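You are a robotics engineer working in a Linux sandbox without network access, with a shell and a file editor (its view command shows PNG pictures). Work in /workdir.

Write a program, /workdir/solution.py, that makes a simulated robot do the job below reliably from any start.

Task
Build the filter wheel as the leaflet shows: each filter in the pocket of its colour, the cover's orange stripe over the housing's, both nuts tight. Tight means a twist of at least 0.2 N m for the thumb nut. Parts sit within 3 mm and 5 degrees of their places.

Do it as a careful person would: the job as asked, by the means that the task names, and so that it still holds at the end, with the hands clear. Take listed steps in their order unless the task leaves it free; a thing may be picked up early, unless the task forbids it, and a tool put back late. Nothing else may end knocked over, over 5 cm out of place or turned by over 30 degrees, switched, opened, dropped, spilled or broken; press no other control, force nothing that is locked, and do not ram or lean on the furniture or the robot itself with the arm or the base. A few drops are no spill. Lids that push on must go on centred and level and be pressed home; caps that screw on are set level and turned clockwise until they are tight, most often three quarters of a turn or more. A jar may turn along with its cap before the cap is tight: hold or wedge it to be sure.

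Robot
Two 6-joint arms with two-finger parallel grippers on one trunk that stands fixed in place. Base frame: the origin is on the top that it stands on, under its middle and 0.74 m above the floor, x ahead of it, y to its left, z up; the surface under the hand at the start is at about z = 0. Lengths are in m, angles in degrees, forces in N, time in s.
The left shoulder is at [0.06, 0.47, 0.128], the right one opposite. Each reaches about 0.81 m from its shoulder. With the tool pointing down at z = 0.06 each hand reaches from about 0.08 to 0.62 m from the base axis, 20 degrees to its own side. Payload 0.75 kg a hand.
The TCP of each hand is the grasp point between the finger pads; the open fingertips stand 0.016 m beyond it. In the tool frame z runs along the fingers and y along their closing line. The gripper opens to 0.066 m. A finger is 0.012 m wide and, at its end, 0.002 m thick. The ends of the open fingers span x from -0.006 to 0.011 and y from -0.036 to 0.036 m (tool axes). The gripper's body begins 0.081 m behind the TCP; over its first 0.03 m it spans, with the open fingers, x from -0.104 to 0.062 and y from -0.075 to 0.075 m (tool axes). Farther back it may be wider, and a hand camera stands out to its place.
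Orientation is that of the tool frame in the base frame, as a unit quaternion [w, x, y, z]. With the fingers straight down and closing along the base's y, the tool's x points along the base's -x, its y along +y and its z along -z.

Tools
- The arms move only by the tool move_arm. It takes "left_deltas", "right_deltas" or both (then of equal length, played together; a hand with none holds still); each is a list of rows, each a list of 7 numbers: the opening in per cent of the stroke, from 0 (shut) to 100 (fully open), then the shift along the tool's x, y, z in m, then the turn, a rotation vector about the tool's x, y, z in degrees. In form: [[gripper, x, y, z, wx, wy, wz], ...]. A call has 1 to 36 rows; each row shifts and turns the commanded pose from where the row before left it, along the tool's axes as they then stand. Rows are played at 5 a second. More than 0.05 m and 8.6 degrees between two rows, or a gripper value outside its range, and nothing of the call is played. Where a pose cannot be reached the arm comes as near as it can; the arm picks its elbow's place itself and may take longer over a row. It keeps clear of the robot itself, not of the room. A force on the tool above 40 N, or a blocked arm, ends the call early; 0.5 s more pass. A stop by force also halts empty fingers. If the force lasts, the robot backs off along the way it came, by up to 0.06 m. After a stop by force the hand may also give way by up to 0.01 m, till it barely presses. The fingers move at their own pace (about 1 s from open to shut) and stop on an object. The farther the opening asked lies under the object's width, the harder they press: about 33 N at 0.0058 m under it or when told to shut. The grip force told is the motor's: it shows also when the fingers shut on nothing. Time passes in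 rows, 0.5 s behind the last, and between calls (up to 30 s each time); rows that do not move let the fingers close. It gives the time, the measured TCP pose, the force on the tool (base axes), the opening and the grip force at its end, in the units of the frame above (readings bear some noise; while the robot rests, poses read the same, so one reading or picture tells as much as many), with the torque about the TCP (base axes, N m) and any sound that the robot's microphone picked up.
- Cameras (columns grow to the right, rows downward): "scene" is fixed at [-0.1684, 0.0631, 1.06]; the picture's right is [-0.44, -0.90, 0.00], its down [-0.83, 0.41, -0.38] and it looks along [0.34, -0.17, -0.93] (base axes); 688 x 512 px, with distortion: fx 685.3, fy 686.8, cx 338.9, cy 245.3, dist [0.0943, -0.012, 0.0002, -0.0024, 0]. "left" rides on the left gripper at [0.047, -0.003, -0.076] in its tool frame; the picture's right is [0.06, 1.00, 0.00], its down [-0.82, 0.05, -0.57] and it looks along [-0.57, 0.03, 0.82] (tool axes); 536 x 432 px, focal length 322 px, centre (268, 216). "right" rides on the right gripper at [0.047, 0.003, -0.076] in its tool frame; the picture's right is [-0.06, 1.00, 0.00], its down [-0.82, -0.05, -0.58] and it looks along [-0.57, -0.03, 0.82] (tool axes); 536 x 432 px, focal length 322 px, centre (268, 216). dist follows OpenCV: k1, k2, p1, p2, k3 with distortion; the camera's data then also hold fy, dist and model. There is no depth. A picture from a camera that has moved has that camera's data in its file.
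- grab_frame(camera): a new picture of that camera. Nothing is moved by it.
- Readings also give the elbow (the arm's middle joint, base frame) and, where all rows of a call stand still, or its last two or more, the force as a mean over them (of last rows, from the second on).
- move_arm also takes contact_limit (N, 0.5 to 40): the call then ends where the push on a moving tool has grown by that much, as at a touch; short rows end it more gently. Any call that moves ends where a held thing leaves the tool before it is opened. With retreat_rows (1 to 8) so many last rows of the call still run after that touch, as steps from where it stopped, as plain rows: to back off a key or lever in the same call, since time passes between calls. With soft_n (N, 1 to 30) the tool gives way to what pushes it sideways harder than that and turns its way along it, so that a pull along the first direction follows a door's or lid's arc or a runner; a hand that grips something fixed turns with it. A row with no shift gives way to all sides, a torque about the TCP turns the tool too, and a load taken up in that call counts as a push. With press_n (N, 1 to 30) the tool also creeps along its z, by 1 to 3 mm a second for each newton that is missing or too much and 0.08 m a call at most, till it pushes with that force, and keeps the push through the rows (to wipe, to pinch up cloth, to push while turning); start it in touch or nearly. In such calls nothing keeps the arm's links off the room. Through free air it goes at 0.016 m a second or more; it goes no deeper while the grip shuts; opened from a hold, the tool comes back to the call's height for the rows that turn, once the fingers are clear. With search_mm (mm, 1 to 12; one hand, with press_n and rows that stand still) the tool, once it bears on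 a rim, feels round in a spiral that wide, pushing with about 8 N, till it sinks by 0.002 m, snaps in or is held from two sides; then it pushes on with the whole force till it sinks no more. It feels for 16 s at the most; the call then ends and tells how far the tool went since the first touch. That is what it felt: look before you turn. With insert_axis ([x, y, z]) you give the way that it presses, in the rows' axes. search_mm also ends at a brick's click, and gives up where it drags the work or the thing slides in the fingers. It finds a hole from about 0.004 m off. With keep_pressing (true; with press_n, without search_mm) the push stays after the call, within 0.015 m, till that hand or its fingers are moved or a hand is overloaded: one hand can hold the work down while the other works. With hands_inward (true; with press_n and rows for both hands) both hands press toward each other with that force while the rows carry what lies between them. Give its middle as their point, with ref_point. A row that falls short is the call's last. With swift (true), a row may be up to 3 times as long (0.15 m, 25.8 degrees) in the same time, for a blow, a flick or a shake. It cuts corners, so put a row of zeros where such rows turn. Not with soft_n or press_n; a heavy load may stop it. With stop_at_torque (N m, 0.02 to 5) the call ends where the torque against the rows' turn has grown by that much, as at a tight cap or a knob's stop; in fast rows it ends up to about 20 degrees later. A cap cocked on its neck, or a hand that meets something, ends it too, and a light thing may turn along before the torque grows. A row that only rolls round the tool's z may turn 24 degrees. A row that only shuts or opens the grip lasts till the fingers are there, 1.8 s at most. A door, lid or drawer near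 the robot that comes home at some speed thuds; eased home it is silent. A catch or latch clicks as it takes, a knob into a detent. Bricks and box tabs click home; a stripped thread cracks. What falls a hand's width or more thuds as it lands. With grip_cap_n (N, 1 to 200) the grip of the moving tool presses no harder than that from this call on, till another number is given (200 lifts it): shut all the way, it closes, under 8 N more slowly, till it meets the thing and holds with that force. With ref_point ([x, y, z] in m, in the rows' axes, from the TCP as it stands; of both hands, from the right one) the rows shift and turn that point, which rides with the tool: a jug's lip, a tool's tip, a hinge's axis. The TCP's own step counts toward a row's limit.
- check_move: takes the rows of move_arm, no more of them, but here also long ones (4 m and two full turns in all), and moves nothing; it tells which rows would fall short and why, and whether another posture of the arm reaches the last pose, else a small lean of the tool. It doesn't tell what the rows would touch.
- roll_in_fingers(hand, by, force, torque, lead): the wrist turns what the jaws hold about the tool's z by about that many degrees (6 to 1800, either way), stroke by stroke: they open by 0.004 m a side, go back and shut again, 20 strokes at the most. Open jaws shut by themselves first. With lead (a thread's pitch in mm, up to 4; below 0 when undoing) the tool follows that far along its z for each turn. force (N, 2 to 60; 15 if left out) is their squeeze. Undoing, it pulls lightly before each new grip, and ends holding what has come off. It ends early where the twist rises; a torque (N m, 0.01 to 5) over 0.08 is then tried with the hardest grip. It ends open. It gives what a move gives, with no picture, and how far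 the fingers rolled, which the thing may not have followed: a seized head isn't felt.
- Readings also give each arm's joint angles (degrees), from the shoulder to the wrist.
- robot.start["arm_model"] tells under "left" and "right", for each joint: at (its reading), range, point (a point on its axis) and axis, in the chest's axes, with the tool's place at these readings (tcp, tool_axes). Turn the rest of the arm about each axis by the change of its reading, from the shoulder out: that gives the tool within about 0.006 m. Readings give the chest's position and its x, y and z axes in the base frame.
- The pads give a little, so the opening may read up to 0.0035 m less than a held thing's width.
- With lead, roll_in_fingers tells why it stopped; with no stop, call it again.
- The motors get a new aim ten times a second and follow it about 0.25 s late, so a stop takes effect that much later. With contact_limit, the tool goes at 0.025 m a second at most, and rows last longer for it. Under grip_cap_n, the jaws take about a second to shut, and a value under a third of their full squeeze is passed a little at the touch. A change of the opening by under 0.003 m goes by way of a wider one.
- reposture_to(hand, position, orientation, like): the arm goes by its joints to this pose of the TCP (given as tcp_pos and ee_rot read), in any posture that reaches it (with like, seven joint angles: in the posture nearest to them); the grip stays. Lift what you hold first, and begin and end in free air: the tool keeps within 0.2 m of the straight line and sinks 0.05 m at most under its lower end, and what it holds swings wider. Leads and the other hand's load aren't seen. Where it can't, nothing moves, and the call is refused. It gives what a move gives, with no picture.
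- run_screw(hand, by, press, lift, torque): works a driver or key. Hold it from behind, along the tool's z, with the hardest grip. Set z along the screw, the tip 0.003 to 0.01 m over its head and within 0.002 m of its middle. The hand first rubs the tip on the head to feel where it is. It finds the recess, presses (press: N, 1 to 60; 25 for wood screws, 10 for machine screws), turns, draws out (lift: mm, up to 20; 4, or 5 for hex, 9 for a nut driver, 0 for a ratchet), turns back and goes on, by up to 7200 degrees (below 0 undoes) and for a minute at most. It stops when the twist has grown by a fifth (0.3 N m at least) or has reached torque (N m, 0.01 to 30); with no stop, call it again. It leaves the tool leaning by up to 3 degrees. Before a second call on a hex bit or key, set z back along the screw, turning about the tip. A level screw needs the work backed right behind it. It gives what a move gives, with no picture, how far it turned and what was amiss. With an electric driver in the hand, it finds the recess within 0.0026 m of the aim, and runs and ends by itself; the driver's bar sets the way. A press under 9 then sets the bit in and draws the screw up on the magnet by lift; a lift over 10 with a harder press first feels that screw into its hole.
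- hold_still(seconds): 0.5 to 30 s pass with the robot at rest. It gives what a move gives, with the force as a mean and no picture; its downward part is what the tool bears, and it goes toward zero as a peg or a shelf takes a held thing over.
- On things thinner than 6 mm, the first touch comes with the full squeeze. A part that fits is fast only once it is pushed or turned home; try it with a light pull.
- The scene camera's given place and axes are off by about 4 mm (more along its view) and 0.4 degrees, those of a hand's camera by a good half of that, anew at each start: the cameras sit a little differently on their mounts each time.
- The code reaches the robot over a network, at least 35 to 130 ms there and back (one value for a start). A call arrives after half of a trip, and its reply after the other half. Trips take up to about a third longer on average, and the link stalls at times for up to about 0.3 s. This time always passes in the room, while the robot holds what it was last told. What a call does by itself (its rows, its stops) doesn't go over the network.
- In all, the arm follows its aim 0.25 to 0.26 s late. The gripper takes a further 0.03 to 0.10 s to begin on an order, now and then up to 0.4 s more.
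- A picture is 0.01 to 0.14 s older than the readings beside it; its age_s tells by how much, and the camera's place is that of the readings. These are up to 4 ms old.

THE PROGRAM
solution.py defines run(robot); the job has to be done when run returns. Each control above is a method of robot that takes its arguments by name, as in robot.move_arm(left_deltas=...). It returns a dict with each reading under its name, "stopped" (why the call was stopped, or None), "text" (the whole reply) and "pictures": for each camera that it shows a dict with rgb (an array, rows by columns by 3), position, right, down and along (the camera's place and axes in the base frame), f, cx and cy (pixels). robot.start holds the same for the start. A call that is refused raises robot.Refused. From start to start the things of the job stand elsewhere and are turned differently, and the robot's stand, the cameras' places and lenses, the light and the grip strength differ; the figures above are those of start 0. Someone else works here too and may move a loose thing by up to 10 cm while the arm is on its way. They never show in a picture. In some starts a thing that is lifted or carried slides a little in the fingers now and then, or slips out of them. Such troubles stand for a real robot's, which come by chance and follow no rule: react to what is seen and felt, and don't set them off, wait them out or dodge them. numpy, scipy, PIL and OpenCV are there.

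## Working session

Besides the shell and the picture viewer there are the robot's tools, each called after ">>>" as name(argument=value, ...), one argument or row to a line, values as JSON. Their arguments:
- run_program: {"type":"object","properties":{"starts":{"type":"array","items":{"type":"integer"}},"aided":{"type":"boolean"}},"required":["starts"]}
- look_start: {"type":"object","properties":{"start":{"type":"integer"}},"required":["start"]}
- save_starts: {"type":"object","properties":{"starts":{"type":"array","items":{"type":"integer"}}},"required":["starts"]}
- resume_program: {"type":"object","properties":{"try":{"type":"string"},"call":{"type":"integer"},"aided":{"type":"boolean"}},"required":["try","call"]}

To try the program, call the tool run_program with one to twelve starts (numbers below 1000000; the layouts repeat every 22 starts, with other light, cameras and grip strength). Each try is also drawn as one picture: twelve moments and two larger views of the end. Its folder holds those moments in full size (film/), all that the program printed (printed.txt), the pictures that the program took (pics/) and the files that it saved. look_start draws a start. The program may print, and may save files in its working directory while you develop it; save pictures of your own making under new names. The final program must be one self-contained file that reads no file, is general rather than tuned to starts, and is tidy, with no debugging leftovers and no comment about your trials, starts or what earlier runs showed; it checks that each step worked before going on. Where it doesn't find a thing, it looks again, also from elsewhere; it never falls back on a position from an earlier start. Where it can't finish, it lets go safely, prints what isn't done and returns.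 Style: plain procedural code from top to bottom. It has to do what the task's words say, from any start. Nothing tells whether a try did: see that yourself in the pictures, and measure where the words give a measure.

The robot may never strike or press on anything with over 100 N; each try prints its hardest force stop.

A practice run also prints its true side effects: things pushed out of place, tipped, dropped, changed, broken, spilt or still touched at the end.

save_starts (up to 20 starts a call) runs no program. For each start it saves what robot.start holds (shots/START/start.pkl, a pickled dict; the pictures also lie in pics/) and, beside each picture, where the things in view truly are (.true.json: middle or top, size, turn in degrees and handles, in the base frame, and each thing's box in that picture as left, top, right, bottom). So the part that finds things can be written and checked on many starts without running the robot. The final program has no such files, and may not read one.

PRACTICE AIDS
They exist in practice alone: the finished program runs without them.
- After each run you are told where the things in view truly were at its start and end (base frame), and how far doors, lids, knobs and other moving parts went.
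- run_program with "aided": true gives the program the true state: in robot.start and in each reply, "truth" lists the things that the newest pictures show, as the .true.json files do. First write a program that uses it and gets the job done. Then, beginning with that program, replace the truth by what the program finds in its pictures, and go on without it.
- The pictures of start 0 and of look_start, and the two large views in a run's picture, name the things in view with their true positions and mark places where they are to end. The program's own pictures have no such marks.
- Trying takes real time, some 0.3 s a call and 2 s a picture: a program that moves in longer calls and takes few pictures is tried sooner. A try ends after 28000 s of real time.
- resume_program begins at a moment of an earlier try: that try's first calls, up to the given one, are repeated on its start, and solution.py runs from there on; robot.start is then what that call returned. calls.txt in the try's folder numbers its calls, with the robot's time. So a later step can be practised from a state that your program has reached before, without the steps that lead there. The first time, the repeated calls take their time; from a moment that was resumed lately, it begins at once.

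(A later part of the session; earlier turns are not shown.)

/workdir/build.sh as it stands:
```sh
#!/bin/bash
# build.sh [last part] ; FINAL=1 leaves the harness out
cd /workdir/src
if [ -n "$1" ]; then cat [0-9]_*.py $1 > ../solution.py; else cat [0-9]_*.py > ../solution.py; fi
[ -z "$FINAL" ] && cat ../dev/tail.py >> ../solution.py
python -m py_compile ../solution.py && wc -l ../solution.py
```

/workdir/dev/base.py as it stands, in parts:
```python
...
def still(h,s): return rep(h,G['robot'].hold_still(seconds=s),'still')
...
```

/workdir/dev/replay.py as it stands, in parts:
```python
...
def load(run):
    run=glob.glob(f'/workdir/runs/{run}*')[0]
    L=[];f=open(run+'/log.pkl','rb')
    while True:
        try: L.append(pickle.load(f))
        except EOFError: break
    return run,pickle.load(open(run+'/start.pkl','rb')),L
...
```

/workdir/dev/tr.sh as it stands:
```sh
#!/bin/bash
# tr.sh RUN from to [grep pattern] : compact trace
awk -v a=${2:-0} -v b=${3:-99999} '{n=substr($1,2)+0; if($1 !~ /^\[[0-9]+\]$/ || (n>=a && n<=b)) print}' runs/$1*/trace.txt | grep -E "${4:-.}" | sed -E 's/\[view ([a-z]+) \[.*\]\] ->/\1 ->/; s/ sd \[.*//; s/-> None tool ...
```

>>> run_program(
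  starts=[3300,3301,3302,3303,3304,3305,3306,3307,3308,3309,3310,3311],
)

```text
start 3300: the program ran to its end; ended at 911 s after 407 calls; force stops 0; side effects: none; picture: runs/029_start3300/film.png
truly, at the start (base frame, m): filter disc middle [0.29, 0.213, 0.012], turned -83.0 degrees; red filter middle [0.338, -0.104, 0.009], turned 142.0 degrees; yellow filter middle [0.156, -0.155, 0.009], turned 135.0 degrees; green filter middle [0.092, 0.298, 0.009], turned -122.0 degrees; blue filter middle [0.073, -0.139, 0.009], turned 7.0 degrees; purple filter middle [0.087, 0.173, 0.009], turned 139.0 degrees; clear cover middle [0.263, -0.341, 0.011], turned 157.0 degrees; thumb nut middle [0.015, 0.09, 0.008], turned -22.0 degrees; thumb nut middle [0.145, 0.182, 0.008], turned -180.0 degrees; leaflet middle [0.523, -0.057, 0.133], turned -85.0 degrees
truly, at the end (base frame, m): filter disc middle [0.225, 0.02, 0.023], turned -90.0 degrees; red filter middle [0.267, 0.02, 0.023], turned -180.0 degrees; yellow filter middle [0.238, -0.02, 0.023], turned -8.0 degrees; green filter middle [0.191, -0.005, 0.023], turned 174.0 degrees; blue filter middle [0.191, 0.044, 0.023], turned 51.0 degrees; purple filter middle [0.238, 0.059, 0.023], turned -69.0 degrees; clear cover middle [0.224, 0.021, 0.043], turned -90.0 degrees; thumb nut middle [0.165, 0.08, 0.045], turned -144.0 degrees; thumb nut middle [0.285, -0.04, 0.045], turned 49.0 degrees; leaflet middle [0.523, -0.057, 0.133], turned -85.0 degrees
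The filter wheel is built.

start 3301: the program ran to its end; ended at 820 s after 381 calls; force stops 0; side effects: none; picture: runs/029_start3301/film.png
truly, at the start (base frame, m): filter disc middle [0.32, 0.191, 0.012], turned -100.0 degrees; red filter middle [0.127, -0.357, 0.009], turned -92.0 degrees; yellow filter middle [0.32, -0.442, 0.009], turned -1.0 degrees; green filter middle [0.246, 0.323, 0.009], turned -158.0 degrees; blue filter middle [0.161, -0.208, 0.009], turned -87.0 degrees; purple filter middle [0.036, 0.191, 0.009], turned 64.0 degrees; clear cover middle [0.326, -0.265, 0.011], turned 6.0 degrees; thumb nut middle [0.168, 0.005, 0.008], turned 16.0 degrees; thumb nut middle [0.186, 0.053, 0.008], turned -4.0 degrees; leaflet middle [0.607, -0.014, 0.133], turned -78.0 degrees
truly, at the end (base frame, m): filter disc middle [0.275, -0.03, 0.023], turned -90.0 degrees; red filter middle [0.317, -0.03, 0.023], turned -154.0 degrees; yellow filter middle [0.288, -0.07, 0.023], turned -82.0 degrees; green filter middle [0.241, -0.055, 0.023], turned 96.0 degrees; blue filter middle [0.241, -0.006, 0.023], turned -11.0 degrees; purple filter middle [0.288, 0.009, 0.023], turned -125.0 degrees; clear cover middle [0.275, -0.029, 0.043], turned -90.0 degrees; thumb nut middle [0.335, -0.09, 0.045], turned 140.0 degrees; thumb nut middle [0.215, 0.03, 0.045], turned -28.0 degrees
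The filter wheel is built.

start 3302: the program ran to its end; ended at 908 s after 432 calls; force stops 0; side effects: none; picture: runs/029_start3302/film.png
truly, at the start (base frame, m): filter disc middle [0.481, 0.321, 0.012], turned -55.0 degrees; red filter middle [0.098, -0.32, 0.009], turned -16.0 degrees; yellow filter middle [0.218, -0.135, 0.009], turned 32.0 degrees; green filter middle [0.252, 0.182, 0.009], turned -66.0 degrees; blue filter middle [0.232, -0.384, 0.009], turned -111.0 degrees; purple filter middle [0.39, 0.196, 0.009], turned -29.0 degrees; clear cover middle [0.366, -0.224, 0.011], turned -163.0 degrees; thumb nut middle [0.141, 0.132, 0.008], turned 17.0 degrees; thumb nut middle [0.334, 0.199, 0.008], turned 66.0 degrees; leaflet middle [0.629, -0.038, 0.133], turned -97.0 degrees
truly, at the end (base frame, m): filter disc middle [0.275, 0.02, 0.023], turned -90.0 degrees; red filter middle [0.316, 0.02, 0.023], turned -87.0 degrees; yellow filter middle [0.288, -0.02, 0.023], turned -100.0 degrees; green filter middle [0.241, -0.005, 0.023], turned -151.0 degrees; blue filter middle [0.241, 0.045, 0.023], turned 4.0 degrees; purple filter middle [0.288, 0.06, 0.023], turned 84.0 degrees; clear cover middle [0.275, 0.021, 0.043], turned -90.0 degrees; thumb nut middle [0.335, -0.04, 0.045], turned 128.0 degrees; thumb nut middle [0.215, 0.08, 0.045], turned 135.0 degrees
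The filter wheel is built.

start 3303: the program ran to its end; ended at 894 s after 415 calls; force stops 0; side effects: none; picture: runs/029_start3303/film.png
truly, at the start (base frame, m): filter disc middle [0.286, 0.16, 0.012], turned 73.0 degrees; red filter middle [0.089, -0.326, 0.009], turned 20.0 degrees; yellow filter middle [0.306, -0.196, 0.009], turned -100.0 degrees; green filter middle [0.199, 0.356, 0.009], turned -124.0 degrees; blue filter middle [0.12, -0.109, 0.009], turned 159.0 degrees; purple filter middle [0.065, 0.141, 0.009], turned -178.0 degrees; clear cover middle [0.342, -0.356, 0.011], turned -92.0 degrees; thumb nut middle [0.085, 0.048, 0.008], turned -108.0 degrees; thumb nut middle [0.223, 0.286, 0.008], turned 111.0 degrees; leaflet middle [0.571, -0.047, 0.133], turned -92.0 degrees
truly, at the end (base frame, m): filter disc middle [0.275, -0.03, 0.023], turned -91.0 degrees; red filter middle [0.317, -0.03, 0.023], turned -60.0 degrees; yellow filter middle [0.287, -0.07, 0.023], turned 144.0 degrees; green filter middle [0.241, -0.054, 0.023], turned 129.0 degrees; blue filter middle [0.241, -0.005, 0.023], turned -135.0 degrees; purple filter middle [0.288, 0.01, 0.023], turned -5.0 degrees; clear cover middle [0.274, -0.03, 0.043], turned -90.0 degrees; thumb nut middle [0.335, -0.09, 0.045], turned -29.0 degrees; thumb nut middle [0.215, 0.03, 0.045], turned 96.0 degrees; ramp block middle [0.226, 0.835, 0.029], turned -90.0 degrees
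The filter wheel is built.

start 3304: the program ran to its end; ended at 829 s after 404 calls; force stops 0; side effects: none; picture: runs/029_start3304/film.png
truly, at the start (base frame, m): filter disc middle [0.215, 0.21, 0.012], turned -46.0 degrees; red filter middle [0.336, 0.243, 0.009], turned -86.0 degrees; yellow filter middle [0.104, 0.037, 0.009], turned 18.0 degrees; green filter middle [0.205, 0.417, 0.009], turned -114.0 degrees; blue filter middle [0.182, -0.16, 0.009], turned 119.0 degrees; purple filter middle [0.247, 0.355, 0.009], turned 43.0 degrees; clear cover middle [0.37, -0.203, 0.011], turned -91.0 degrees; thumb nut middle [0.379, 0.36, 0.008], turned 115.0 degrees; thumb nut middle [0.421, 0.29, 0.008], turned 138.0 degrees; leaflet middle [0.621, 0.154, 0.133], turned -105.0 degrees
truly, at the end (base frame, m): filter disc middle [0.275, 0.07, 0.023], turned -90.0 degrees; red filter middle [0.317, 0.07, 0.023], turned -45.0 degrees; yellow filter middle [0.288, 0.03, 0.023], turned 26.0 degrees; green filter middle [0.241, 0.045, 0.023], turned 122.0 degrees; blue filter middle [0.241, 0.095, 0.023], turned -88.0 degrees; purple filter middle [0.288, 0.11, 0.023], turned 147.0 degrees; clear cover middle [0.274, 0.07, 0.043], turned -90.0 degrees; thumb nut middle [0.335, 0.01, 0.045], turned -65.0 degrees; thumb nut middle [0.215, 0.13, 0.045], turned 105.0 degrees; leaflet middle [0.621, 0.154, 0.133], turned -105.0 degrees
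The filter wheel is built.

start 3305: the program ran to its end; ended at 864 s after 415 calls; force stops 0; side effects: none; picture: runs/029_start3305/film.png
truly, at the start (base frame, m): filter disc middle [0.379, 0.121, 0.012], turned 93.0 degrees; red filter middle [0.114, -0.155, 0.009], turned 72.0 degrees; yellow filter middle [0.111, -0.272, 0.009], turned 40.0 degrees; green filter middle [0.164, 0.207, 0.009], turned -53.0 degrees; blue filter middle [0.105, -0.353, 0.009], turned -117.0 degrees; purple filter middle [0.268, 0.243, 0.009], turned 35.0 degrees; clear cover middle [0.364, -0.356, 0.011], turned 95.0 degrees; thumb nut middle [0.166, 0.083, 0.008], turned 56.0 degrees; thumb nut middle [0.237, 0.179, 0.008], turned 87.0 degrees
truly, at the end (base frame, m): filter disc middle [0.275, -0.03, 0.023], turned -89.0 degrees; red filter middle [0.317, -0.029, 0.023], turned -8.0 degrees; yellow filter middle [0.289, -0.07, 0.023], turned -103.0 degrees; green filter middle [0.242, -0.055, 0.023], turned -128.0 degrees; blue filter middle [0.241, -0.006, 0.023], turned -43.0 degrees; purple filter middle [0.287, 0.01, 0.023], turned 159.0 degrees; clear cover middle [0.274, -0.029, 0.043], turned -90.0 degrees; thumb nut middle [0.335, -0.09, 0.045], turned 106.0 degrees; thumb nut middle [0.215, 0.03, 0.045], turned 82.0 degrees
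The filter wheel is built.

start 3306: the program ran to its end; ended at 846 s after 432 calls; force stops 0; side effects: none; picture: runs/029_start3306/film.png
truly, at the start (base frame, m): filter disc middle [0.342, 0.146, 0.012], turned 15.0 degrees; red filter middle [0.177, -0.364, 0.009], turned 162.0 degrees; yellow filter middle [0.093, -0.072, 0.009], turned -93.0 degrees; green filter middle [0.09, 0.2, 0.009], turned -19.0 degrees; blue filter middle [0.354, -0.145, 0.009], turned -93.0 degrees; purple filter middle [0.473, 0.259, 0.009], turned -63.0 degrees; clear cover middle [0.315, -0.316, 0.011], turned -163.0 degrees; thumb nut middle [0.155, 0.316, 0.008], turned -149.0 degrees; thumb nut middle [0.155, -0.066, 0.008], turned -156.0 degrees; leaflet middle [0.6, -0.069, 0.133], turned -90.0 degrees
truly, at the end (base frame, m): filter disc middle [0.275, -0.03, 0.023], turned -90.0 degrees; red filter middle [0.317, -0.03, 0.023], turned 120.0 degrees; yellow filter middle [0.288, -0.069, 0.023], turned 114.0 degrees; green filter middle [0.241, -0.054, 0.023], turned -82.0 degrees; blue filter middle [0.241, -0.005, 0.023], turned -28.0 degrees; purple filter middle [0.288, 0.01, 0.023], turned 40.0 degrees; clear cover middle [0.275, -0.029, 0.043], turned -90.0 degrees; thumb nut middle [0.215, 0.03, 0.045], turned -150.0 degrees; thumb nut middle [0.335, -0.09, 0.045], turned -60.0 degrees
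The filter wheel is built.

start 3307: the program ran to its end; ended at 867 s after 431 calls; force stops 0; side effects: none; picture: runs/029_start3307/film.png
truly, at the start (base frame, m): filter disc middle [0.416, 0.085, 0.012], turned -76.0 degrees; red filter middle [0.087, -0.301, 0.009], turned 5.0 degrees; yellow filter middle [0.159, -0.167, 0.009], turned -87.0 degrees; green filter middle [0.297, 0.205, 0.009], turned -154.0 degrees; blue filter middle [0.271, -0.421, 0.009], turned 0.0 degrees; purple filter middle [0.172, 0.373, 0.009], turned -141.0 degrees; clear cover middle [0.323, -0.201, 0.011], turned -67.0 degrees; thumb nut middle [0.167, 0.031, 0.008], turned -110.0 degrees; thumb nut middle [0.387, 0.273, 0.008], turned 44.0 degrees; leaflet middle [0.625, -0.025, 0.133], turned -87.0 degrees
truly, at the end (base frame, m): filter disc middle [0.275, -0.03, 0.023], turned -90.0 degrees; red filter middle [0.317, -0.031, 0.023], turned 27.0 degrees; yellow filter middle [0.288, -0.07, 0.023], turned 130.0 degrees; green filter middle [0.241, -0.055, 0.023], turned 111.0 degrees; blue filter middle [0.241, -0.005, 0.023], turned 133.0 degrees; purple filter middle [0.288, 0.009, 0.023], turned -28.0 degrees; clear cover middle [0.276, -0.029, 0.043], turned -90.0 degrees; thumb nut middle [0.335, -0.09, 0.045], turned 4.0 degrees; thumb nut middle [0.215, 0.03, 0.045], turned 12.0 degrees
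The filter wheel is built.

start 3308: the program ran to its end; ended at 1112 s after 542 calls; force stops 0; side effects: none; picture: runs/029_start3308/film.png
truly, at the start (base frame, m): filter disc middle [0.3, 0.182, 0.012], turned -122.0 degrees; red filter middle [0.236, -0.342, 0.009], turned -40.0 degrees; yellow filter middle [0.055, -0.175, 0.009], turned -117.0 degrees; green filter middle [0.02, 0.099, 0.009], turned -169.0 degrees; blue filter middle [0.277, -0.272, 0.009], turned 140.0 degrees; purple filter middle [0.416, 0.007, 0.009], turned 156.0 degrees; clear cover middle [0.401, -0.192, 0.011], turned 0.0 degrees; thumb nut middle [0.082, 0.018, 0.008], turned -149.0 degrees; thumb nut middle [0.327, 0.309, 0.008], turned -37.0 degrees; leaflet middle [0.619, 0.066, 0.133], turned -93.0 degrees
truly, at the end (base frame, m): filter disc middle [0.275, 0.02, 0.023], turned -88.0 degrees; red filter middle [0.317, 0.022, 0.023], turned -77.0 degrees; yellow filter middle [0.289, -0.019, 0.023], turned 82.0 degrees; green filter middle [0.242, -0.005, 0.023], turned -3.0 degrees; blue filter middle [0.24, 0.044, 0.023], turned -116.0 degrees; purple filter middle [0.287, 0.06, 0.023], turned -80.0 degrees; clear cover middle [0.274, 0.021, 0.043], turned -90.0 degrees; thumb nut middle [0.215, 0.08, 0.045], turned 147.0 degrees; thumb nut middle [0.335, -0.04, 0.045], turned -83.0 degrees
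The filter wheel is built.

start 3309: the program ran to its end; ended at 902 s after 458 calls; force stops 0; side effects: none; picture: runs/029_start3309/film.png
truly, at the start (base frame, m): filter disc middle [0.334, 0.16, 0.012], turned -162.0 degrees; red filter middle [0.188, -0.427, 0.009], turned -179.0 degrees; yellow filter middle [0.134, -0.363, 0.009], turned 51.0 degrees; green filter middle [0.195, 0.214, 0.009], turned -163.0 degrees; blue filter middle [0.064, -0.186, 0.009], turned -83.0 degrees; purple filter middle [0.224, 0.28, 0.009], turned 24.0 degrees; clear cover middle [0.323, -0.226, 0.011], turned -29.0 degrees; thumb nut middle [0.278, 0.287, 0.008], turned -177.0 degrees; leaflet middle [0.613, -0.043, 0.133], turned -83.0 degrees
truly, at the end (base frame, m): filter disc middle [0.275, -0.03, 0.023], turned -91.0 degrees; red filter middle [0.317, -0.03, 0.023], turned 160.0 degrees; yellow filter middle [0.287, -0.07, 0.023], turned 80.0 degrees; green filter middle [0.241, -0.054, 0.023], turned 113.0 degrees; blue filter middle [0.242, -0.005, 0.023], turned -28.0 degrees; purple filter middle [0.288, 0.01, 0.023], turned 146.0 degrees; clear cover middle [0.275, -0.03, 0.043], turned -90.0 degrees; thumb nut middle [0.215, 0.03, 0.045], turned -60.0 degrees; thumb nut middle [0.335, -0.09, 0.045], turned -105.0 degrees
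The filter wheel is built.

start 3310: the program ran to its end; ended at 782 s after 375 calls; force stops 0; side effects: none; picture: runs/029_start3310/film.png
truly, at the start (base frame, m): filter disc middle [0.363, 0.11, 0.012], turned -155.0 degrees; red filter middle [0.381, -0.057, 0.009], turned -103.0 degrees; yellow filter middle [0.174, -0.17, 0.009], turned 12.0 degrees; green filter middle [0.25, 0.339, 0.009], turned 107.0 degrees; blue filter middle [0.104, -0.29, 0.009], turned -155.0 degrees; purple filter middle [0.21, 0.23, 0.009], turned -26.0 degrees; clear cover middle [0.339, -0.368, 0.011], turned -41.0 degrees; thumb nut middle [0.225, 0.117, 0.008], turned 154.0 degrees; thumb nut middle [0.132, 0.009, 0.008], turned 153.0 degrees
truly, at the end (base frame, m): filter disc middle [0.275, -0.03, 0.023], turned -90.0 degrees; red filter middle [0.317, -0.03, 0.023], turned 78.0 degrees; yellow filter middle [0.288, -0.07, 0.023], turned -131.0 degrees; green filter middle [0.241, -0.055, 0.023], turned -8.0 degrees; blue filter middle [0.241, -0.006, 0.023], turned -99.0 degrees; purple filter middle [0.288, 0.01, 0.023], turned 102.0 degrees; clear cover middle [0.275, -0.029, 0.043], turned -90.0 degrees; thumb nut middle [0.215, 0.03, 0.045], turned 151.0 degrees; thumb nut middle [0.335, -0.09, 0.045], turned -173.0 degrees; ramp block middle [0.226, 0.835, 0.029], turned -90.0 degrees
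The filter wheel is built.

start 3311: the program ran to its end; ended at 789 s after 373 calls; force stops 0; side effects: none; picture: runs/029_start3311/film.png
truly, at the start (base frame, m): filter disc middle [0.339, 0.166, 0.012], turned -142.0 degrees; red filter middle [0.036, -0.254, 0.009], turned 27.0 degrees; yellow filter middle [0.127, -0.28, 0.009], turned 19.0 degrees; green filter middle [0.344, 0.365, 0.009], turned 71.0 degrees; blue filter middle [0.031, -0.197, 0.009], turned -18.0 degrees; purple filter middle [0.202, 0.271, 0.009], turned -106.0 degrees; clear cover middle [0.306, -0.317, 0.011], turned 54.0 degrees; thumb nut middle [0.064, 0.172, 0.008], turned 87.0 degrees; thumb nut middle [0.096, 0.252, 0.008], turned -103.0 degrees; leaflet middle [0.555, -0.056, 0.133], turned -94.0 degrees
truly, at the end (base frame, m): filter disc middle [0.225, 0.02, 0.023], turned -89.0 degrees; red filter middle [0.267, 0.021, 0.023], turned -71.0 degrees; yellow filter middle [0.239, -0.02, 0.023], turned -122.0 degrees; green filter middle [0.192, -0.005, 0.023], turned -53.0 degrees; blue filter middle [0.191, 0.044, 0.023], turned 27.0 degrees; purple filter middle [0.237, 0.06, 0.023], turned 18.0 degrees; clear cover middle [0.224, 0.021, 0.043], turned -90.0 degrees; thumb nut middle [0.165, 0.08, 0.045], turned 113.0 degrees; thumb nut middle [0.285, -0.04, 0.045], turned 132.0 degrees
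The filter wheel is built.
```

View /workdir/runs/029_start3308/film.png

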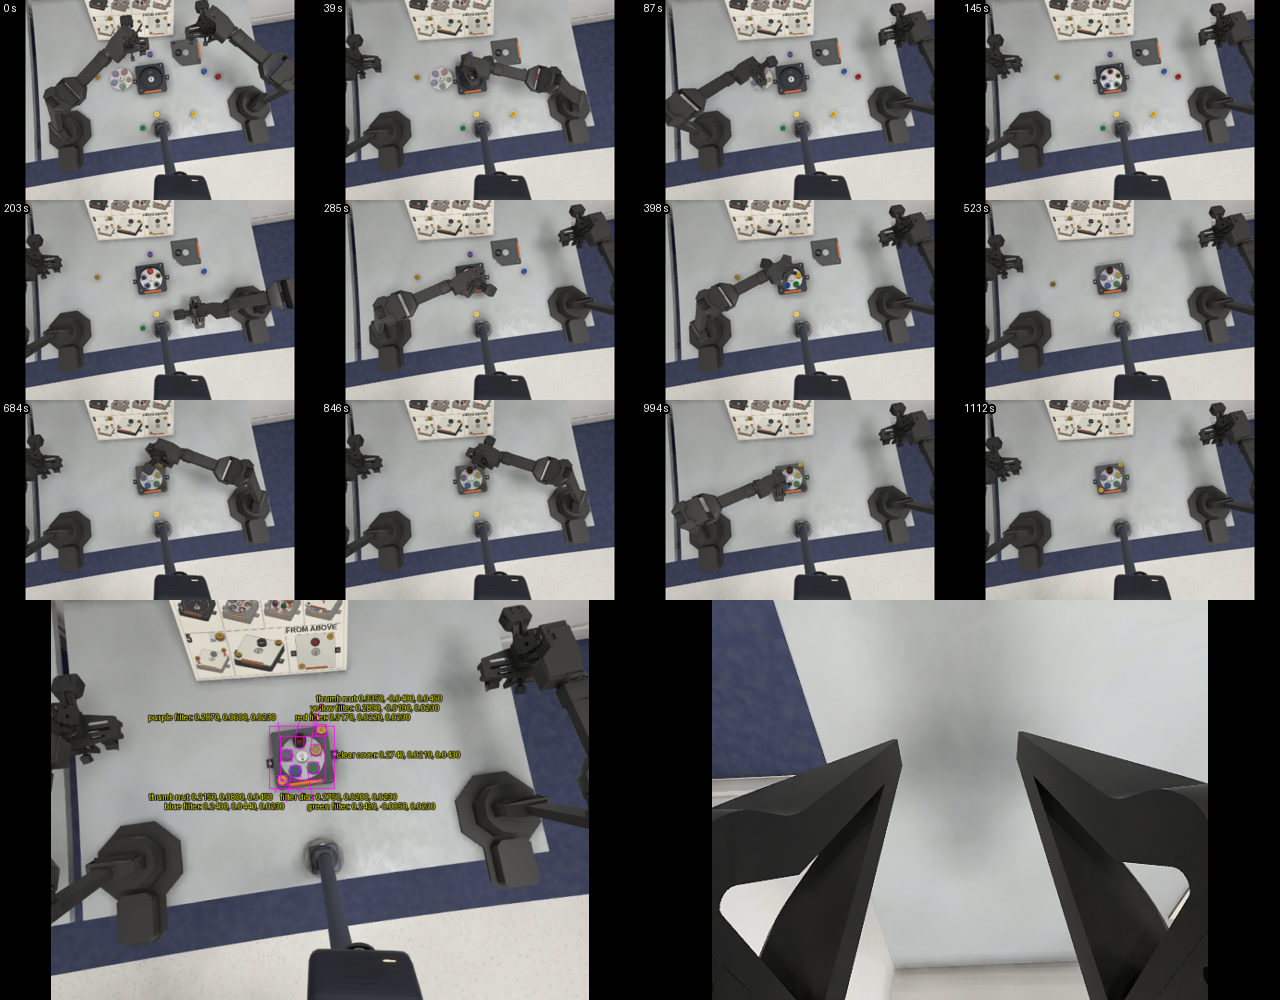

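```bash
cd /workdir; ls runs/029_start3308 runs/029_start3308/film; tail -30 runs/029_start3308/calls.txt | cut -c1-260; cat runs/029_start3308/printed.txt; cp solution.py solution_029.py
```

```text
runs/029_start3308:
calls.txt
film
film.png
pics
printed.txt
solution.py

runs/029_start3308/film:
00_0s.png
01_39s.png
02_87s.png
03_145s.png
04_203s.png
05_285s.png
06_398s.png
07_523s.png
08_684s.png
09_846s.png
10_994s.png
11_1112s.png
513 1056.7 s move_arm
514 1057.9 s move_arm
515 1059.3 s move_arm
516 1062.6 s move_arm
517 1064.4 s move_arm
518 1066.1 s move_arm
519 1067.5 s move_arm
520 1076.5 s move_arm
521 1077.8 s move_arm
522 1079.0 s move_arm
523 1080.2 s move_arm
524 1081.5 s move_arm
525 1082.7 s move_arm
526 1084.0 s move_arm
527 1085.2 s move_arm
528 1086.5 s move_arm
529 1087.7 s move_arm
530 1089.0 s move_arm
531 1090.2 s move_arm
532 1091.4 s move_arm
533 1092.7 s move_arm
534 1093.9 s move_arm
535 1095.2 s move_arm
536 1096.4 s move_arm
537 1097.7 s move_arm
538 1098.9 s move_arm
539 1100.3 s move_arm
540 1108.2 s move_arm
541 1110.3 s move_arm
542 1112.0 s move_arm
The filter wheel is built.
```

```bash
cd /workdir; cat > dev/torq.py <<'E'
import sys, glob, pickle, numpy as np
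for run in sorted(glob.glob(f'/workdir/runs/{sys.argv[1]}_*')):
    f = open(run + '/log.pkl', 'rb'); free, seqs, cur, fo = [], [], [], []
    while True:
        try: name, kw, r = pickle.load(f)
        except EOFError: break
        if name != 'move_arm' or isinstance(r, str): continue
        hand = 'left' if 'left_deltas' in kw else 'right'; rows = np.array(kw[hand + '_deltas'])
        tz = r[hand + '_torque'][2]
        if 'stop_at_torque' in kw and not r['stopped']: free.append(tz)
        if len(rows) == 3 and abs(rows[0, 6] - 1) < 1e-6 and rows[0, 0] == 0: cur.append(tz); fo.append(r[hand+'_finger_force'])
        elif cur: seqs.append(cur); cur = []
    print(run[-4:], 'free', np.round(np.percentile(free, (0, 50, 100)), 2), 'grip', round(np.median(fo)), '|', ' ; '.join(f'n={len(s)} top=' + ','.join(f'{v:.2f}' for v in sorted(s)[-3:]) for s in seqs))
E
python dev/torq.py 028; ls runs/029_start3308/pics | wc -l; for r in runs/029_*; do echo $r $(ls $r/pics | grep -c 'scene.png') $(grep -c grab_frame $r/calls.txt); done
```

```text
2204 free [0.01 0.07 0.11] grip 25 | n=3 top=0.25,0.32,0.35 ; n=11 top=0.31,0.33,0.36
2205 free [-0.01  0.06  0.12] grip 33 | n=3 top=0.18,0.33,0.34 ; n=6 top=0.27,0.32,0.37
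2209 free [0.   0.05 0.08] grip 25 | n=9 top=0.27,0.33,0.34 ; n=9 top=0.30,0.37,0.42
2210 free [-0.03  0.04  0.11] grip 33 | n=4 top=0.30,0.38,0.44 ; n=5 top=0.27,0.35,0.39
2212 free [-0.01  0.06  0.12] grip 33 | n=17 top=0.29,0.34,0.37 ; n=5 top=0.31,0.35,0.39
2213 free [-0.06  0.04  0.12] grip 26 | n=5 top=0.30,0.36,0.47 ; n=21 top=0.29,0.34,0.36
2214 free [-0.03  0.08  0.13] grip 33 | n=3 top=0.17,0.34,0.36 ; n=3 top=0.14,0.33,0.40
2215 free [-0.05  0.04  0.09] grip 33 | n=4 top=0.30,0.33,0.38 ; n=16 top=0.31,0.32,0.42
2216 free [0.03 0.06 0.11] grip 33 | n=17 top=0.31,0.35,0.45 ; n=4 top=0.31,0.37,0.38
2217 free [-0.03  0.04  0.13] grip 33 | n=5 top=0.27,0.32,0.38 ; n=3 top=0.17,0.32,0.36
2218 free [-0.02  0.03  0.09] grip 33 | n=7 top=0.31,0.35,0.36 ; n=7 top=0.31,0.33,0.37
2219 free [-0.04  0.03  0.07] grip 30 | n=4 top=0.22,0.33,0.34 ; n=19 top=0.30,0.32,0.37
156
runs/029_start3300 4 73
runs/029_start3301 2 57
runs/029_start3302 2 73
runs/029_start3303 3 68
runs/029_start3304 2 61
runs/029_start3305 2 59
runs/029_start3306 2 71
runs/029_start3307 3 68
runs/029_start3308 3 75
runs/029_start3309 2 65
runs/029_start3310 2 57
runs/029_start3311 2 57
```

```bash
cd /workdir; cat > dev/torq2.py <<'E'
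import sys, glob, pickle, numpy as np
for run in sorted(glob.glob(f'/workdir/runs/{sys.argv[1]}_*')):
    f = open(run + '/log.pkl', 'rb'); seqs, cur = [], []; still = []; prev = None
    while True:
        try: name, kw, r = pickle.load(f)
        except EOFError: break
        if isinstance(r, str): continue
        if name != 'move_arm': continue
        hand = 'left' if 'left_deltas' in kw else 'right'; rows = np.array(kw[hand + '_deltas'])
        tz = r[hand + '_torque'][2]
        other = 'right' if hand == 'left' else 'left'
        if prev and prev[0] == hand: still.append(r[other + '_torque'][2] - prev[1])
        prev = hand, r[other + '_torque'][2]
        if len(rows) == 3 and abs(rows[0, 6] - 1) < 1e-6 and rows[0, 0] == 0: cur.append(tz)
        elif cur: seqs.append(cur); cur = []
    print(run[-4:], 'noise at rest', round(np.std(still) / 2 ** .5, 3))
    for s in seqs: print('    ', ' '.join(f'{100*v:.0f}' for v in s))
E
python dev/torq2.py 028
```

```text
2204 noise at rest 0.021
     25 35 32
     21 28 29 26 25 18 19 26 31 33 36
2205 noise at rest 0.019
     18 33 34
     19 23 27 27 32 37
2209 noise at rest 0.02
     27 21 7 15 16 20 8 34 33
     25 21 8 30 19 9 13 37 42
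2210 noise at rest 0.02
     21 30 38 44
     16 24 27 35 39
2212 noise at rest 0.019
     29 22 17 4 14 23 21 25 26 26 15 18 15 19 21 34 37
     18 29 31 35 39
2213 noise at rest 0.019
     20 30 29 36 47
     20 16 10 10 4 19 29 34 21 22 11 12 14 15 21 21 16 19 18 28 36
2214 noise at rest 0.02
     17 34 36
     14 33 40
2215 noise at rest 0.02
     18 30 33 38
     20 29 22 20 7 15 19 26 26 28 24 24 31 27 32 42
2216 noise at rest 0.019
     24 24 24 20 17 18 30 30 28 31 30 27 19 21 25 35 45
     25 31 38 37
2217 noise at rest 0.021
     23 27 23 32 38
     17 36 32
2218 noise at rest 0.023
     23 31 35 25 27 25 36
     21 31 33 20 18 22 37
2219 noise at rest 0.019
     17 33 22 34
     19 27 26 30 19 20 16 15 19 25 32 29 22 12 12 25 20 16 37
```

```bash
cd /workdir; ./build.sh; cat dev/sum.sh
```

```text
1520 ../solution.py
#!/bin/bash
# sum.sh RUNPREFIX : the hitches in each run
for d in runs/$1*; do r=$(basename $d); echo "== $r $(tail -2 $d/printed.txt | tr '\n' ' ')"
W=150 dev/tr.sh $r 0 99999 'pick_up.*False|set_down.*False|confirm.*None|## put_back|REFUSED|settle .* False|regrip.*False|choose_grip.*None|tighten.*->.*False|left the tool|passed its limit|out of reach|Traceback|shift_up \[[a-z]+ -[0-9.]+ 3\].*part<\S+ \S+ (1[7-9]|2[0-9]|3[6-9]|4[89]|5[0-9])\.' | sed -E 's/ grip\((left|right) cost=([0-9.]+) yaw=([0-9]+) lean=(\S+) from=<(\S+) (\S+) .*/ \1 c\2 y\3 l\4 (\5 \6) False/; s/tool<.*//; s/move_arm stopped in row//' | cut -c1-90 | head -${2:-8}; done
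```

>>> run_program(
  starts=[3312,3313,3314,3315,3316,3317,3318,3319,3320,3321,4400,4408],
)

```text
start 3312: the program ran to its end; ended at 926 s after 445 calls; force stops 0; side effects: none; picture: runs/030_start3312/film.png
truly, at the start (base frame, m): filter disc middle [0.331, 0.17, 0.012], turned -76.0 degrees; red filter middle [0.149, -0.154, 0.009], turned 7.0 degrees; yellow filter middle [0.15, -0.332, 0.009], turned -167.0 degrees; green filter middle [0.402, 0.293, 0.009], turned -15.0 degrees; blue filter middle [0.097, -0.102, 0.009], turned -172.0 degrees; purple filter middle [0.179, 0.21, 0.009], turned 67.0 degrees; clear cover middle [0.318, -0.199, 0.011], turned -171.0 degrees; thumb nut middle [0.076, 0.26, 0.008], turned -14.0 degrees; thumb nut middle [0.162, 0.298, 0.008], turned 34.0 degrees; leaflet middle [0.569, -0.058, 0.133], turned -105.0 degrees
truly, at the end (base frame, m): filter disc middle [0.225, 0.02, 0.023], turned -90.0 degrees; red filter middle [0.266, 0.02, 0.023], turned -67.0 degrees; yellow filter middle [0.237, -0.02, 0.023], turned 62.0 degrees; green filter middle [0.191, -0.004, 0.023], turned -130.0 degrees; blue filter middle [0.191, 0.044, 0.023], turned -108.0 degrees; purple filter middle [0.238, 0.059, 0.023], turned -152.0 degrees; clear cover middle [0.225, 0.021, 0.043], turned -90.0 degrees; thumb nut middle [0.165, 0.08, 0.045], turned 10.0 degrees; thumb nut middle [0.285, -0.04, 0.045], turned -112.0 degrees
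The filter wheel is built.
calls 445 clock 926.0 cpu 44.8

start 3313: the program ran to its end; ended at 927 s after 454 calls; force stops 0; side effects: none; picture: runs/030_start3313/film.png
truly, at the start (base frame, m): filter disc middle [0.289, 0.195, 0.012], turned 55.0 degrees; red filter middle [0.285, -0.335, 0.009], turned -85.0 degrees; yellow filter middle [0.111, -0.204, 0.009], turned 58.0 degrees; green filter middle [0.398, 0.33, 0.009], turned -126.0 degrees; blue filter middle [0.094, -0.107, 0.009], turned 121.0 degrees; purple filter middle [0.245, -0.213, 0.009], turned 146.0 degrees; clear cover middle [0.368, -0.176, 0.011], turned -1.0 degrees; thumb nut middle [0.08, 0.181, 0.008], turned 25.0 degrees; thumb nut middle [0.162, 0.255, 0.008], turned -160.0 degrees; leaflet middle [0.579, 0.006, 0.133], turned -95.0 degrees
truly, at the end (base frame, m): filter disc middle [0.225, 0.02, 0.023], turned -91.0 degrees; red filter middle [0.267, 0.019, 0.023], turned -116.0 degrees; yellow filter middle [0.237, -0.02, 0.023], turned -96.0 degrees; green filter middle [0.19, -0.004, 0.023], turned 110.0 degrees; blue filter middle [0.192, 0.045, 0.023], turned -175.0 degrees; purple filter middle [0.239, 0.059, 0.023], turned 172.0 degrees; clear cover middle [0.225, 0.021, 0.043], turned -90.0 degrees; thumb nut middle [0.165, 0.08, 0.045], turned 40.0 degrees; thumb nut middle [0.285, -0.04, 0.045], turned 54.0 degrees
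The filter wheel is built.
calls 454 clock 926.7 cpu 37.6

start 3314: the program ran to its end; ended at 887 s after 416 calls; force stops 0; side effects: none; picture: runs/030_start3314/film.png
truly, at the start (base frame, m): filter disc middle [0.224, 0.22, 0.012], turned -173.0 degrees; red filter middle [0.219, -0.368, 0.009], turned -112.0 degrees; yellow filter middle [0.103, -0.34, 0.009], turned 154.0 degrees; green filter middle [0.073, 0.216, 0.009], turned 73.0 degrees; blue filter middle [0.198, -0.298, 0.009], turned -23.0 degrees; purple filter middle [0.375, 0.247, 0.009], turned -160.0 degrees; clear cover middle [0.336, -0.229, 0.011], turned 6.0 degrees; thumb nut middle [0.113, 0.071, 0.008], turned -17.0 degrees; thumb nut middle [0.046, 0.147, 0.008], turned 42.0 degrees; leaflet middle [0.567, 0.115, 0.133], turned -100.0 degrees
truly, at the end (base frame, m): filter disc middle [0.225, 0.02, 0.023], turned -91.0 degrees; red filter middle [0.267, 0.02, 0.023], turned -140.0 degrees; yellow filter middle [0.237, -0.019, 0.023], turned 5.0 degrees; green filter middle [0.191, -0.004, 0.023], turned 19.0 degrees; blue filter middle [0.191, 0.045, 0.023], turned 70.0 degrees; purple filter middle [0.238, 0.06, 0.023], turned -46.0 degrees; clear cover middle [0.225, 0.02, 0.043], turned -91.0 degrees; thumb nut middle [0.285, -0.04, 0.045], turned 82.0 degrees; thumb nut middle [0.165, 0.08, 0.045], turned 68.0 degrees; leaflet middle [0.567, 0.115, 0.133], turned -100.0 degrees
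The filter wheel is built.
calls 416 clock 886.7 cpu 36.3

start 3315: the program ran to its end; ended at 761 s after 353 calls; force stops 0; side effects: none; picture: runs/030_start3315/film.png
truly, at the start (base frame, m): filter disc middle [0.34, 0.188, 0.012], turned 112.0 degrees; red filter middle [0.107, -0.27, 0.009], turned -3.0 degrees; yellow filter middle [0.226, -0.147, 0.009], turned -90.0 degrees; green filter middle [0.178, 0.181, 0.009], turned -97.0 degrees; blue filter middle [0.172, -0.295, 0.009], turned 154.0 degrees; purple filter middle [0.123, 0.262, 0.009], turned 9.0 degrees; clear cover middle [0.374, -0.26, 0.011], turned 165.0 degrees; thumb nut middle [0.105, -0.009, 0.008], turned 130.0 degrees; thumb nut middle [0.109, 0.068, 0.008], turned -154.0 degrees; leaflet middle [0.619, 0.061, 0.133], turned -88.0 degrees
truly, at the end (base frame, m): filter disc middle [0.275, -0.03, 0.023], turned -91.0 degrees; red filter middle [0.317, -0.031, 0.023], turned -84.0 degrees; yellow filter middle [0.288, -0.07, 0.023], turned 135.0 degrees; green filter middle [0.241, -0.054, 0.023], turned -172.0 degrees; blue filter middle [0.241, -0.005, 0.023], turned -121.0 degrees; purple filter middle [0.289, 0.009, 0.023], turned 153.0 degrees; clear cover middle [0.275, -0.029, 0.043], turned -90.0 degrees; thumb nut middle [0.215, 0.03, 0.045], turned 75.0 degrees; thumb nut middle [0.335, -0.09, 0.045], turned -145.0 degrees
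The filter wheel is built.
calls 353 clock 761.0 cpu 34.7

start 3316: the program ran to its end; ended at 928 s after 459 calls; force stops 0; side effects: none; picture: runs/030_start3316/film.png
truly, at the start (base frame, m): filter disc middle [0.104, 0.236, 0.012], turned -118.0 degrees; red filter middle [0.295, -0.198, 0.009], turned -103.0 degrees; yellow filter middle [0.176, -0.244, 0.009], turned -170.0 degrees; green filter middle [0.388, 0.144, 0.009], turned 41.0 degrees; blue filter middle [0.214, -0.147, 0.009], turned -103.0 degrees; purple filter middle [0.36, 0.374, 0.009], turned -11.0 degrees; clear cover middle [0.368, -0.371, 0.011], turned 136.0 degrees; thumb nut middle [0.274, 0.274, 0.008], turned 40.0 degrees; thumb nut middle [0.205, 0.404, 0.008], turned 108.0 degrees; leaflet middle [0.604, -0.013, 0.133], turned -108.0 degrees
truly, at the end (base frame, m): filter disc middle [0.275, -0.03, 0.023], turned -90.0 degrees; red filter middle [0.317, -0.031, 0.023], turned -156.0 degrees; yellow filter middle [0.288, -0.07, 0.023], turned 59.0 degrees; green filter middle [0.241, -0.055, 0.023], turned -53.0 degrees; blue filter middle [0.241, -0.006, 0.023], turned -18.0 degrees; purple filter middle [0.288, 0.009, 0.023], turned 76.0 degrees; clear cover middle [0.274, -0.029, 0.043], turned -90.0 degrees; thumb nut middle [0.335, -0.09, 0.045], turned 104.0 degrees; thumb nut middle [0.215, 0.03, 0.045], turned 78.0 degrees; ramp block middle [0.226, 0.835, 0.029], turned -90.0 degrees
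The filter wheel is built.
calls 459 clock 928.0 cpu 45.4

start 3317: the program ran to its end; ended at 965 s after 452 calls; force stops 0; side effects: none; picture: runs/030_start3317/film.png
truly, at the start (base frame, m): filter disc middle [0.259, 0.221, 0.012], turned -114.0 degrees; red filter middle [0.076, -0.167, 0.009], turned 17.0 degrees; yellow filter middle [0.267, -0.378, 0.009], turned 79.0 degrees; green filter middle [0.294, 0.361, 0.009], turned -13.0 degrees; blue filter middle [0.179, -0.366, 0.009], turned 151.0 degrees; purple filter middle [-0.003, 0.2, 0.009], turned 171.0 degrees; clear cover middle [0.219, -0.18, 0.011], turned -27.0 degrees; thumb nut middle [0.069, 0.186, 0.008], turned 141.0 degrees; leaflet middle [0.564, -0.061, 0.133], turned -72.0 degrees
truly, at the end (base frame, m): filter disc middle [0.225, 0.02, 0.023], turned -90.0 degrees; red filter middle [0.266, 0.02, 0.023], turned -75.0 degrees; yellow filter middle [0.238, -0.02, 0.023], turned -12.0 degrees; green filter middle [0.191, -0.005, 0.023], turned -137.0 degrees; blue filter middle [0.191, 0.045, 0.023], turned -105.0 degrees; purple filter middle [0.238, 0.06, 0.023], turned -14.0 degrees; clear cover middle [0.225, 0.021, 0.043], turned -90.0 degrees; thumb nut middle [0.285, -0.04, 0.045], turned -12.0 degrees; thumb nut middle [0.165, 0.08, 0.045], turned 170.0 degrees
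The filter wheel is built.
calls 452 clock 965.1 cpu 38.7

start 3318: the program ran to its end; ended at 887 s after 425 calls; force stops 0; side effects: none; picture: runs/030_start3318/film.png
truly, at the start (base frame, m): filter disc middle [0.312, 0.162, 0.012], turned 30.0 degrees; red filter middle [0.251, -0.37, 0.009], turned -131.0 degrees; yellow filter middle [0.33, -0.125, 0.009], turned -19.0 degrees; green filter middle [0.161, 0.226, 0.009], turned -155.0 degrees; blue filter middle [0.083, -0.058, 0.009], turned -19.0 degrees; purple filter middle [0.159, 0.137, 0.009], turned 83.0 degrees; clear cover middle [0.384, -0.318, 0.011], turned 13.0 degrees; thumb nut middle [0.303, 0.3, 0.008], turned 77.0 degrees; thumb nut middle [0.028, 0.121, 0.008], turned 59.0 degrees; leaflet middle [0.587, 0.016, 0.133], turned -90.0 degrees
truly, at the end (base frame, m): filter disc middle [0.275, -0.03, 0.023], turned -90.0 degrees; red filter middle [0.317, -0.029, 0.023], turned -162.0 degrees; yellow filter middle [0.288, -0.069, 0.023], turned 179.0 degrees; green filter middle [0.242, -0.055, 0.023], turned 131.0 degrees; blue filter middle [0.241, -0.006, 0.023], turned 150.0 degrees; purple filter middle [0.288, 0.01, 0.023], turned -133.0 degrees; clear cover middle [0.275, -0.029, 0.043], turned -90.0 degrees; thumb nut middle [0.335, -0.09, 0.045], turned 139.0 degrees; thumb nut middle [0.215, 0.03, 0.045], turned 36.0 degrees
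The filter wheel is built.
calls 425 clock 887.0 cpu 40.6

start 3319: the program ran to its end; ended at 1000 s after 524 calls; force stops 0; side effects: none; picture: runs/030_start3319/film.png
truly, at the start (base frame, m): filter disc middle [0.318, 0.177, 0.012], turned -77.0 degrees; red filter middle [0.143, -0.096, 0.009], turned -15.0 degrees; yellow filter middle [0.136, -0.336, 0.009], turned 22.0 degrees; green filter middle [0.445, 0.265, 0.009], turned -90.0 degrees; blue filter middle [0.172, -0.18, 0.009], turned 41.0 degrees; purple filter middle [0.384, -0.031, 0.009], turned -116.0 degrees; clear cover middle [0.377, -0.234, 0.011], turned 105.0 degrees; thumb nut middle [0.304, 0.331, 0.008], turned -69.0 degrees; thumb nut middle [0.058, 0.15, 0.008], turned 47.0 degrees; leaflet middle [0.629, -0.06, 0.133], turned -86.0 degrees
truly, at the end (base frame, m): filter disc middle [0.275, -0.03, 0.023], turned -90.0 degrees; red filter middle [0.317, -0.03, 0.023], turned 79.0 degrees; yellow filter middle [0.288, -0.07, 0.023], turned -109.0 degrees; green filter middle [0.241, -0.055, 0.023], turned 156.0 degrees; blue filter middle [0.241, -0.006, 0.023], turned 117.0 degrees; purple filter middle [0.287, 0.01, 0.023], turned 134.0 degrees; clear cover middle [0.275, -0.029, 0.043], turned -90.0 degrees; thumb nut middle [0.215, 0.03, 0.045], turned -102.0 degrees; thumb nut middle [0.335, -0.09, 0.045], turned 168.0 degrees
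The filter wheel is built.
calls 524 clock 999.5 cpu 51.1

start 3320: the program ran to its end; ended at 813 s after 396 calls; force stops 0; side effects: none; picture: runs/030_start3320/film.png
truly, at the start (base frame, m): filter disc middle [0.38, 0.135, 0.012], turned -18.0 degrees; red filter middle [0.121, -0.044, 0.009], turned 78.0 degrees; yellow filter middle [0.11, -0.338, 0.009], turned 57.0 degrees; green filter middle [0.229, 0.279, 0.009], turned -7.0 degrees; blue filter middle [0.035, -0.192, 0.009], turned -154.0 degrees; purple filter middle [0.243, 0.116, 0.009], turned 28.0 degrees; clear cover middle [0.37, -0.27, 0.011], turned -56.0 degrees; thumb nut middle [0.101, 0.064, 0.008], turned -79.0 degrees; thumb nut middle [0.171, 0.081, 0.008], turned 66.0 degrees
truly, at the end (base frame, m): filter disc middle [0.275, -0.03, 0.023], turned -92.0 degrees; red filter middle [0.317, -0.031, 0.023], turned -5.0 degrees; yellow filter middle [0.287, -0.07, 0.023], turned -87.0 degrees; green filter middle [0.241, -0.054, 0.023], turned -103.0 degrees; blue filter middle [0.242, -0.004, 0.023], turned -111.0 degrees; purple filter middle [0.289, 0.009, 0.023], turned 158.0 degrees; clear cover middle [0.274, -0.03, 0.043], turned -90.0 degrees; thumb nut middle [0.335, -0.09, 0.045], turned -64.0 degrees; thumb nut middle [0.215, 0.03, 0.045], turned 72.0 degrees
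The filter wheel is built.
calls 396 clock 813.3 cpu 36.1

start 3321: the program ran to its end; ended at 958 s after 470 calls; force stops 0; side effects: none; picture: runs/030_start3321/film.png
truly, at the start (base frame, m): filter disc middle [0.07, 0.219, 0.012], turned 63.0 degrees; red filter middle [0.291, -0.446, 0.009], turned 136.0 degrees; yellow filter middle [0.101, -0.182, 0.009], turned 162.0 degrees; green filter middle [0.238, 0.365, 0.009], turned 119.0 degrees; blue filter middle [0.193, -0.144, 0.009], turned -39.0 degrees; purple filter middle [0.418, 0.312, 0.009], turned 53.0 degrees; clear cover middle [0.361, -0.302, 0.011], turned 32.0 degrees; thumb nut middle [0.332, 0.093, 0.008], turned -20.0 degrees; thumb nut middle [0.285, 0.227, 0.008], turned 56.0 degrees; leaflet middle [0.622, 0.066, 0.133], turned -87.0 degrees
truly, at the end (base frame, m): filter disc middle [0.275, -0.03, 0.023], turned -90.0 degrees; red filter middle [0.317, -0.03, 0.023], turned 132.0 degrees; yellow filter middle [0.288, -0.07, 0.023], turned 7.0 degrees; green filter middle [0.241, -0.055, 0.023], turned 7.0 degrees; blue filter middle [0.241, -0.006, 0.023], turned 28.0 degrees; purple filter middle [0.288, 0.01, 0.023], turned 149.0 degrees; clear cover middle [0.275, -0.029, 0.043], turned -90.0 degrees; thumb nut middle [0.215, 0.03, 0.045], turned -24.0 degrees; thumb nut middle [0.335, -0.09, 0.045], turned 140.0 degrees
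The filter wheel is built.
calls 470 clock 957.6 cpu 42.2

start 4400: the program ran to its end; ended at 949 s after 460 calls; force stops 0; side effects: none; picture: runs/030_start4400/film.png
truly, at the start (base frame, m): filter disc middle [0.29, 0.213, 0.012], turned -83.0 degrees; red filter middle [0.338, -0.104, 0.009], turned 142.0 degrees; yellow filter middle [0.156, -0.155, 0.009], turned 135.0 degrees; green filter middle [0.092, 0.298, 0.009], turned -122.0 degrees; blue filter middle [0.073, -0.139, 0.009], turned 7.0 degrees; purple filter middle [0.087, 0.173, 0.009], turned 139.0 degrees; clear cover middle [0.263, -0.341, 0.011], turned 157.0 degrees; thumb nut middle [0.015, 0.09, 0.008], turned -22.0 degrees; thumb nut middle [0.145, 0.182, 0.008], turned -180.0 degrees; leaflet middle [0.523, -0.057, 0.133], turned -85.0 degrees
truly, at the end (base frame, m): filter disc middle [0.225, 0.02, 0.023], turned -90.0 degrees; red filter middle [0.266, 0.02, 0.023], turned 89.0 degrees; yellow filter middle [0.237, -0.02, 0.023], turned -6.0 degrees; green filter middle [0.191, -0.004, 0.023], turned 173.0 degrees; blue filter middle [0.191, 0.045, 0.023], turned 51.0 degrees; purple filter middle [0.238, 0.06, 0.023], turned -69.0 degrees; clear cover middle [0.224, 0.021, 0.043], turned -90.0 degrees; thumb nut middle [0.165, 0.08, 0.045], turned -147.0 degrees; thumb nut middle [0.285, -0.04, 0.045], turned 50.0 degrees; leaflet middle [0.523, -0.057, 0.133], turned -85.0 degrees
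The filter wheel is built.
calls 460 clock 948.6 cpu 39.4

start 4408: the program ran to its end; ended at 933 s after 453 calls; force stops 0; side effects: none; picture: runs/030_start4408/film.png
truly, at the start (base frame, m): filter disc middle [0.3, 0.182, 0.012], turned -122.0 degrees; red filter middle [0.236, -0.341, 0.009], turned -40.0 degrees; yellow filter middle [0.055, -0.175, 0.009], turned -117.0 degrees; green filter middle [0.02, 0.099, 0.009], turned -169.0 degrees; blue filter middle [0.277, -0.272, 0.009], turned 140.0 degrees; purple filter middle [0.416, 0.007, 0.009], turned 156.0 degrees; clear cover middle [0.401, -0.192, 0.011], turned 0.0 degrees; thumb nut middle [0.082, 0.018, 0.008], turned -149.0 degrees; thumb nut middle [0.327, 0.309, 0.008], turned -37.0 degrees; leaflet middle [0.619, 0.066, 0.133], turned -93.0 degrees
truly, at the end (base frame, m): filter disc middle [0.275, 0.02, 0.023], turned -89.0 degrees; red filter middle [0.317, 0.021, 0.023], turned -81.0 degrees; yellow filter middle [0.289, -0.019, 0.023], turned 81.0 degrees; green filter middle [0.241, -0.004, 0.023], turned -4.0 degrees; blue filter middle [0.241, 0.045, 0.023], turned -116.0 degrees; purple filter middle [0.288, 0.06, 0.023], turned -71.0 degrees; clear cover middle [0.275, 0.021, 0.043], turned -90.0 degrees; thumb nut middle [0.215, 0.08, 0.045], turned -82.0 degrees; thumb nut middle [0.335, -0.04, 0.045], turned -6.0 degrees
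The filter wheel is built.
calls 453 clock 932.8 cpu 43.3
```

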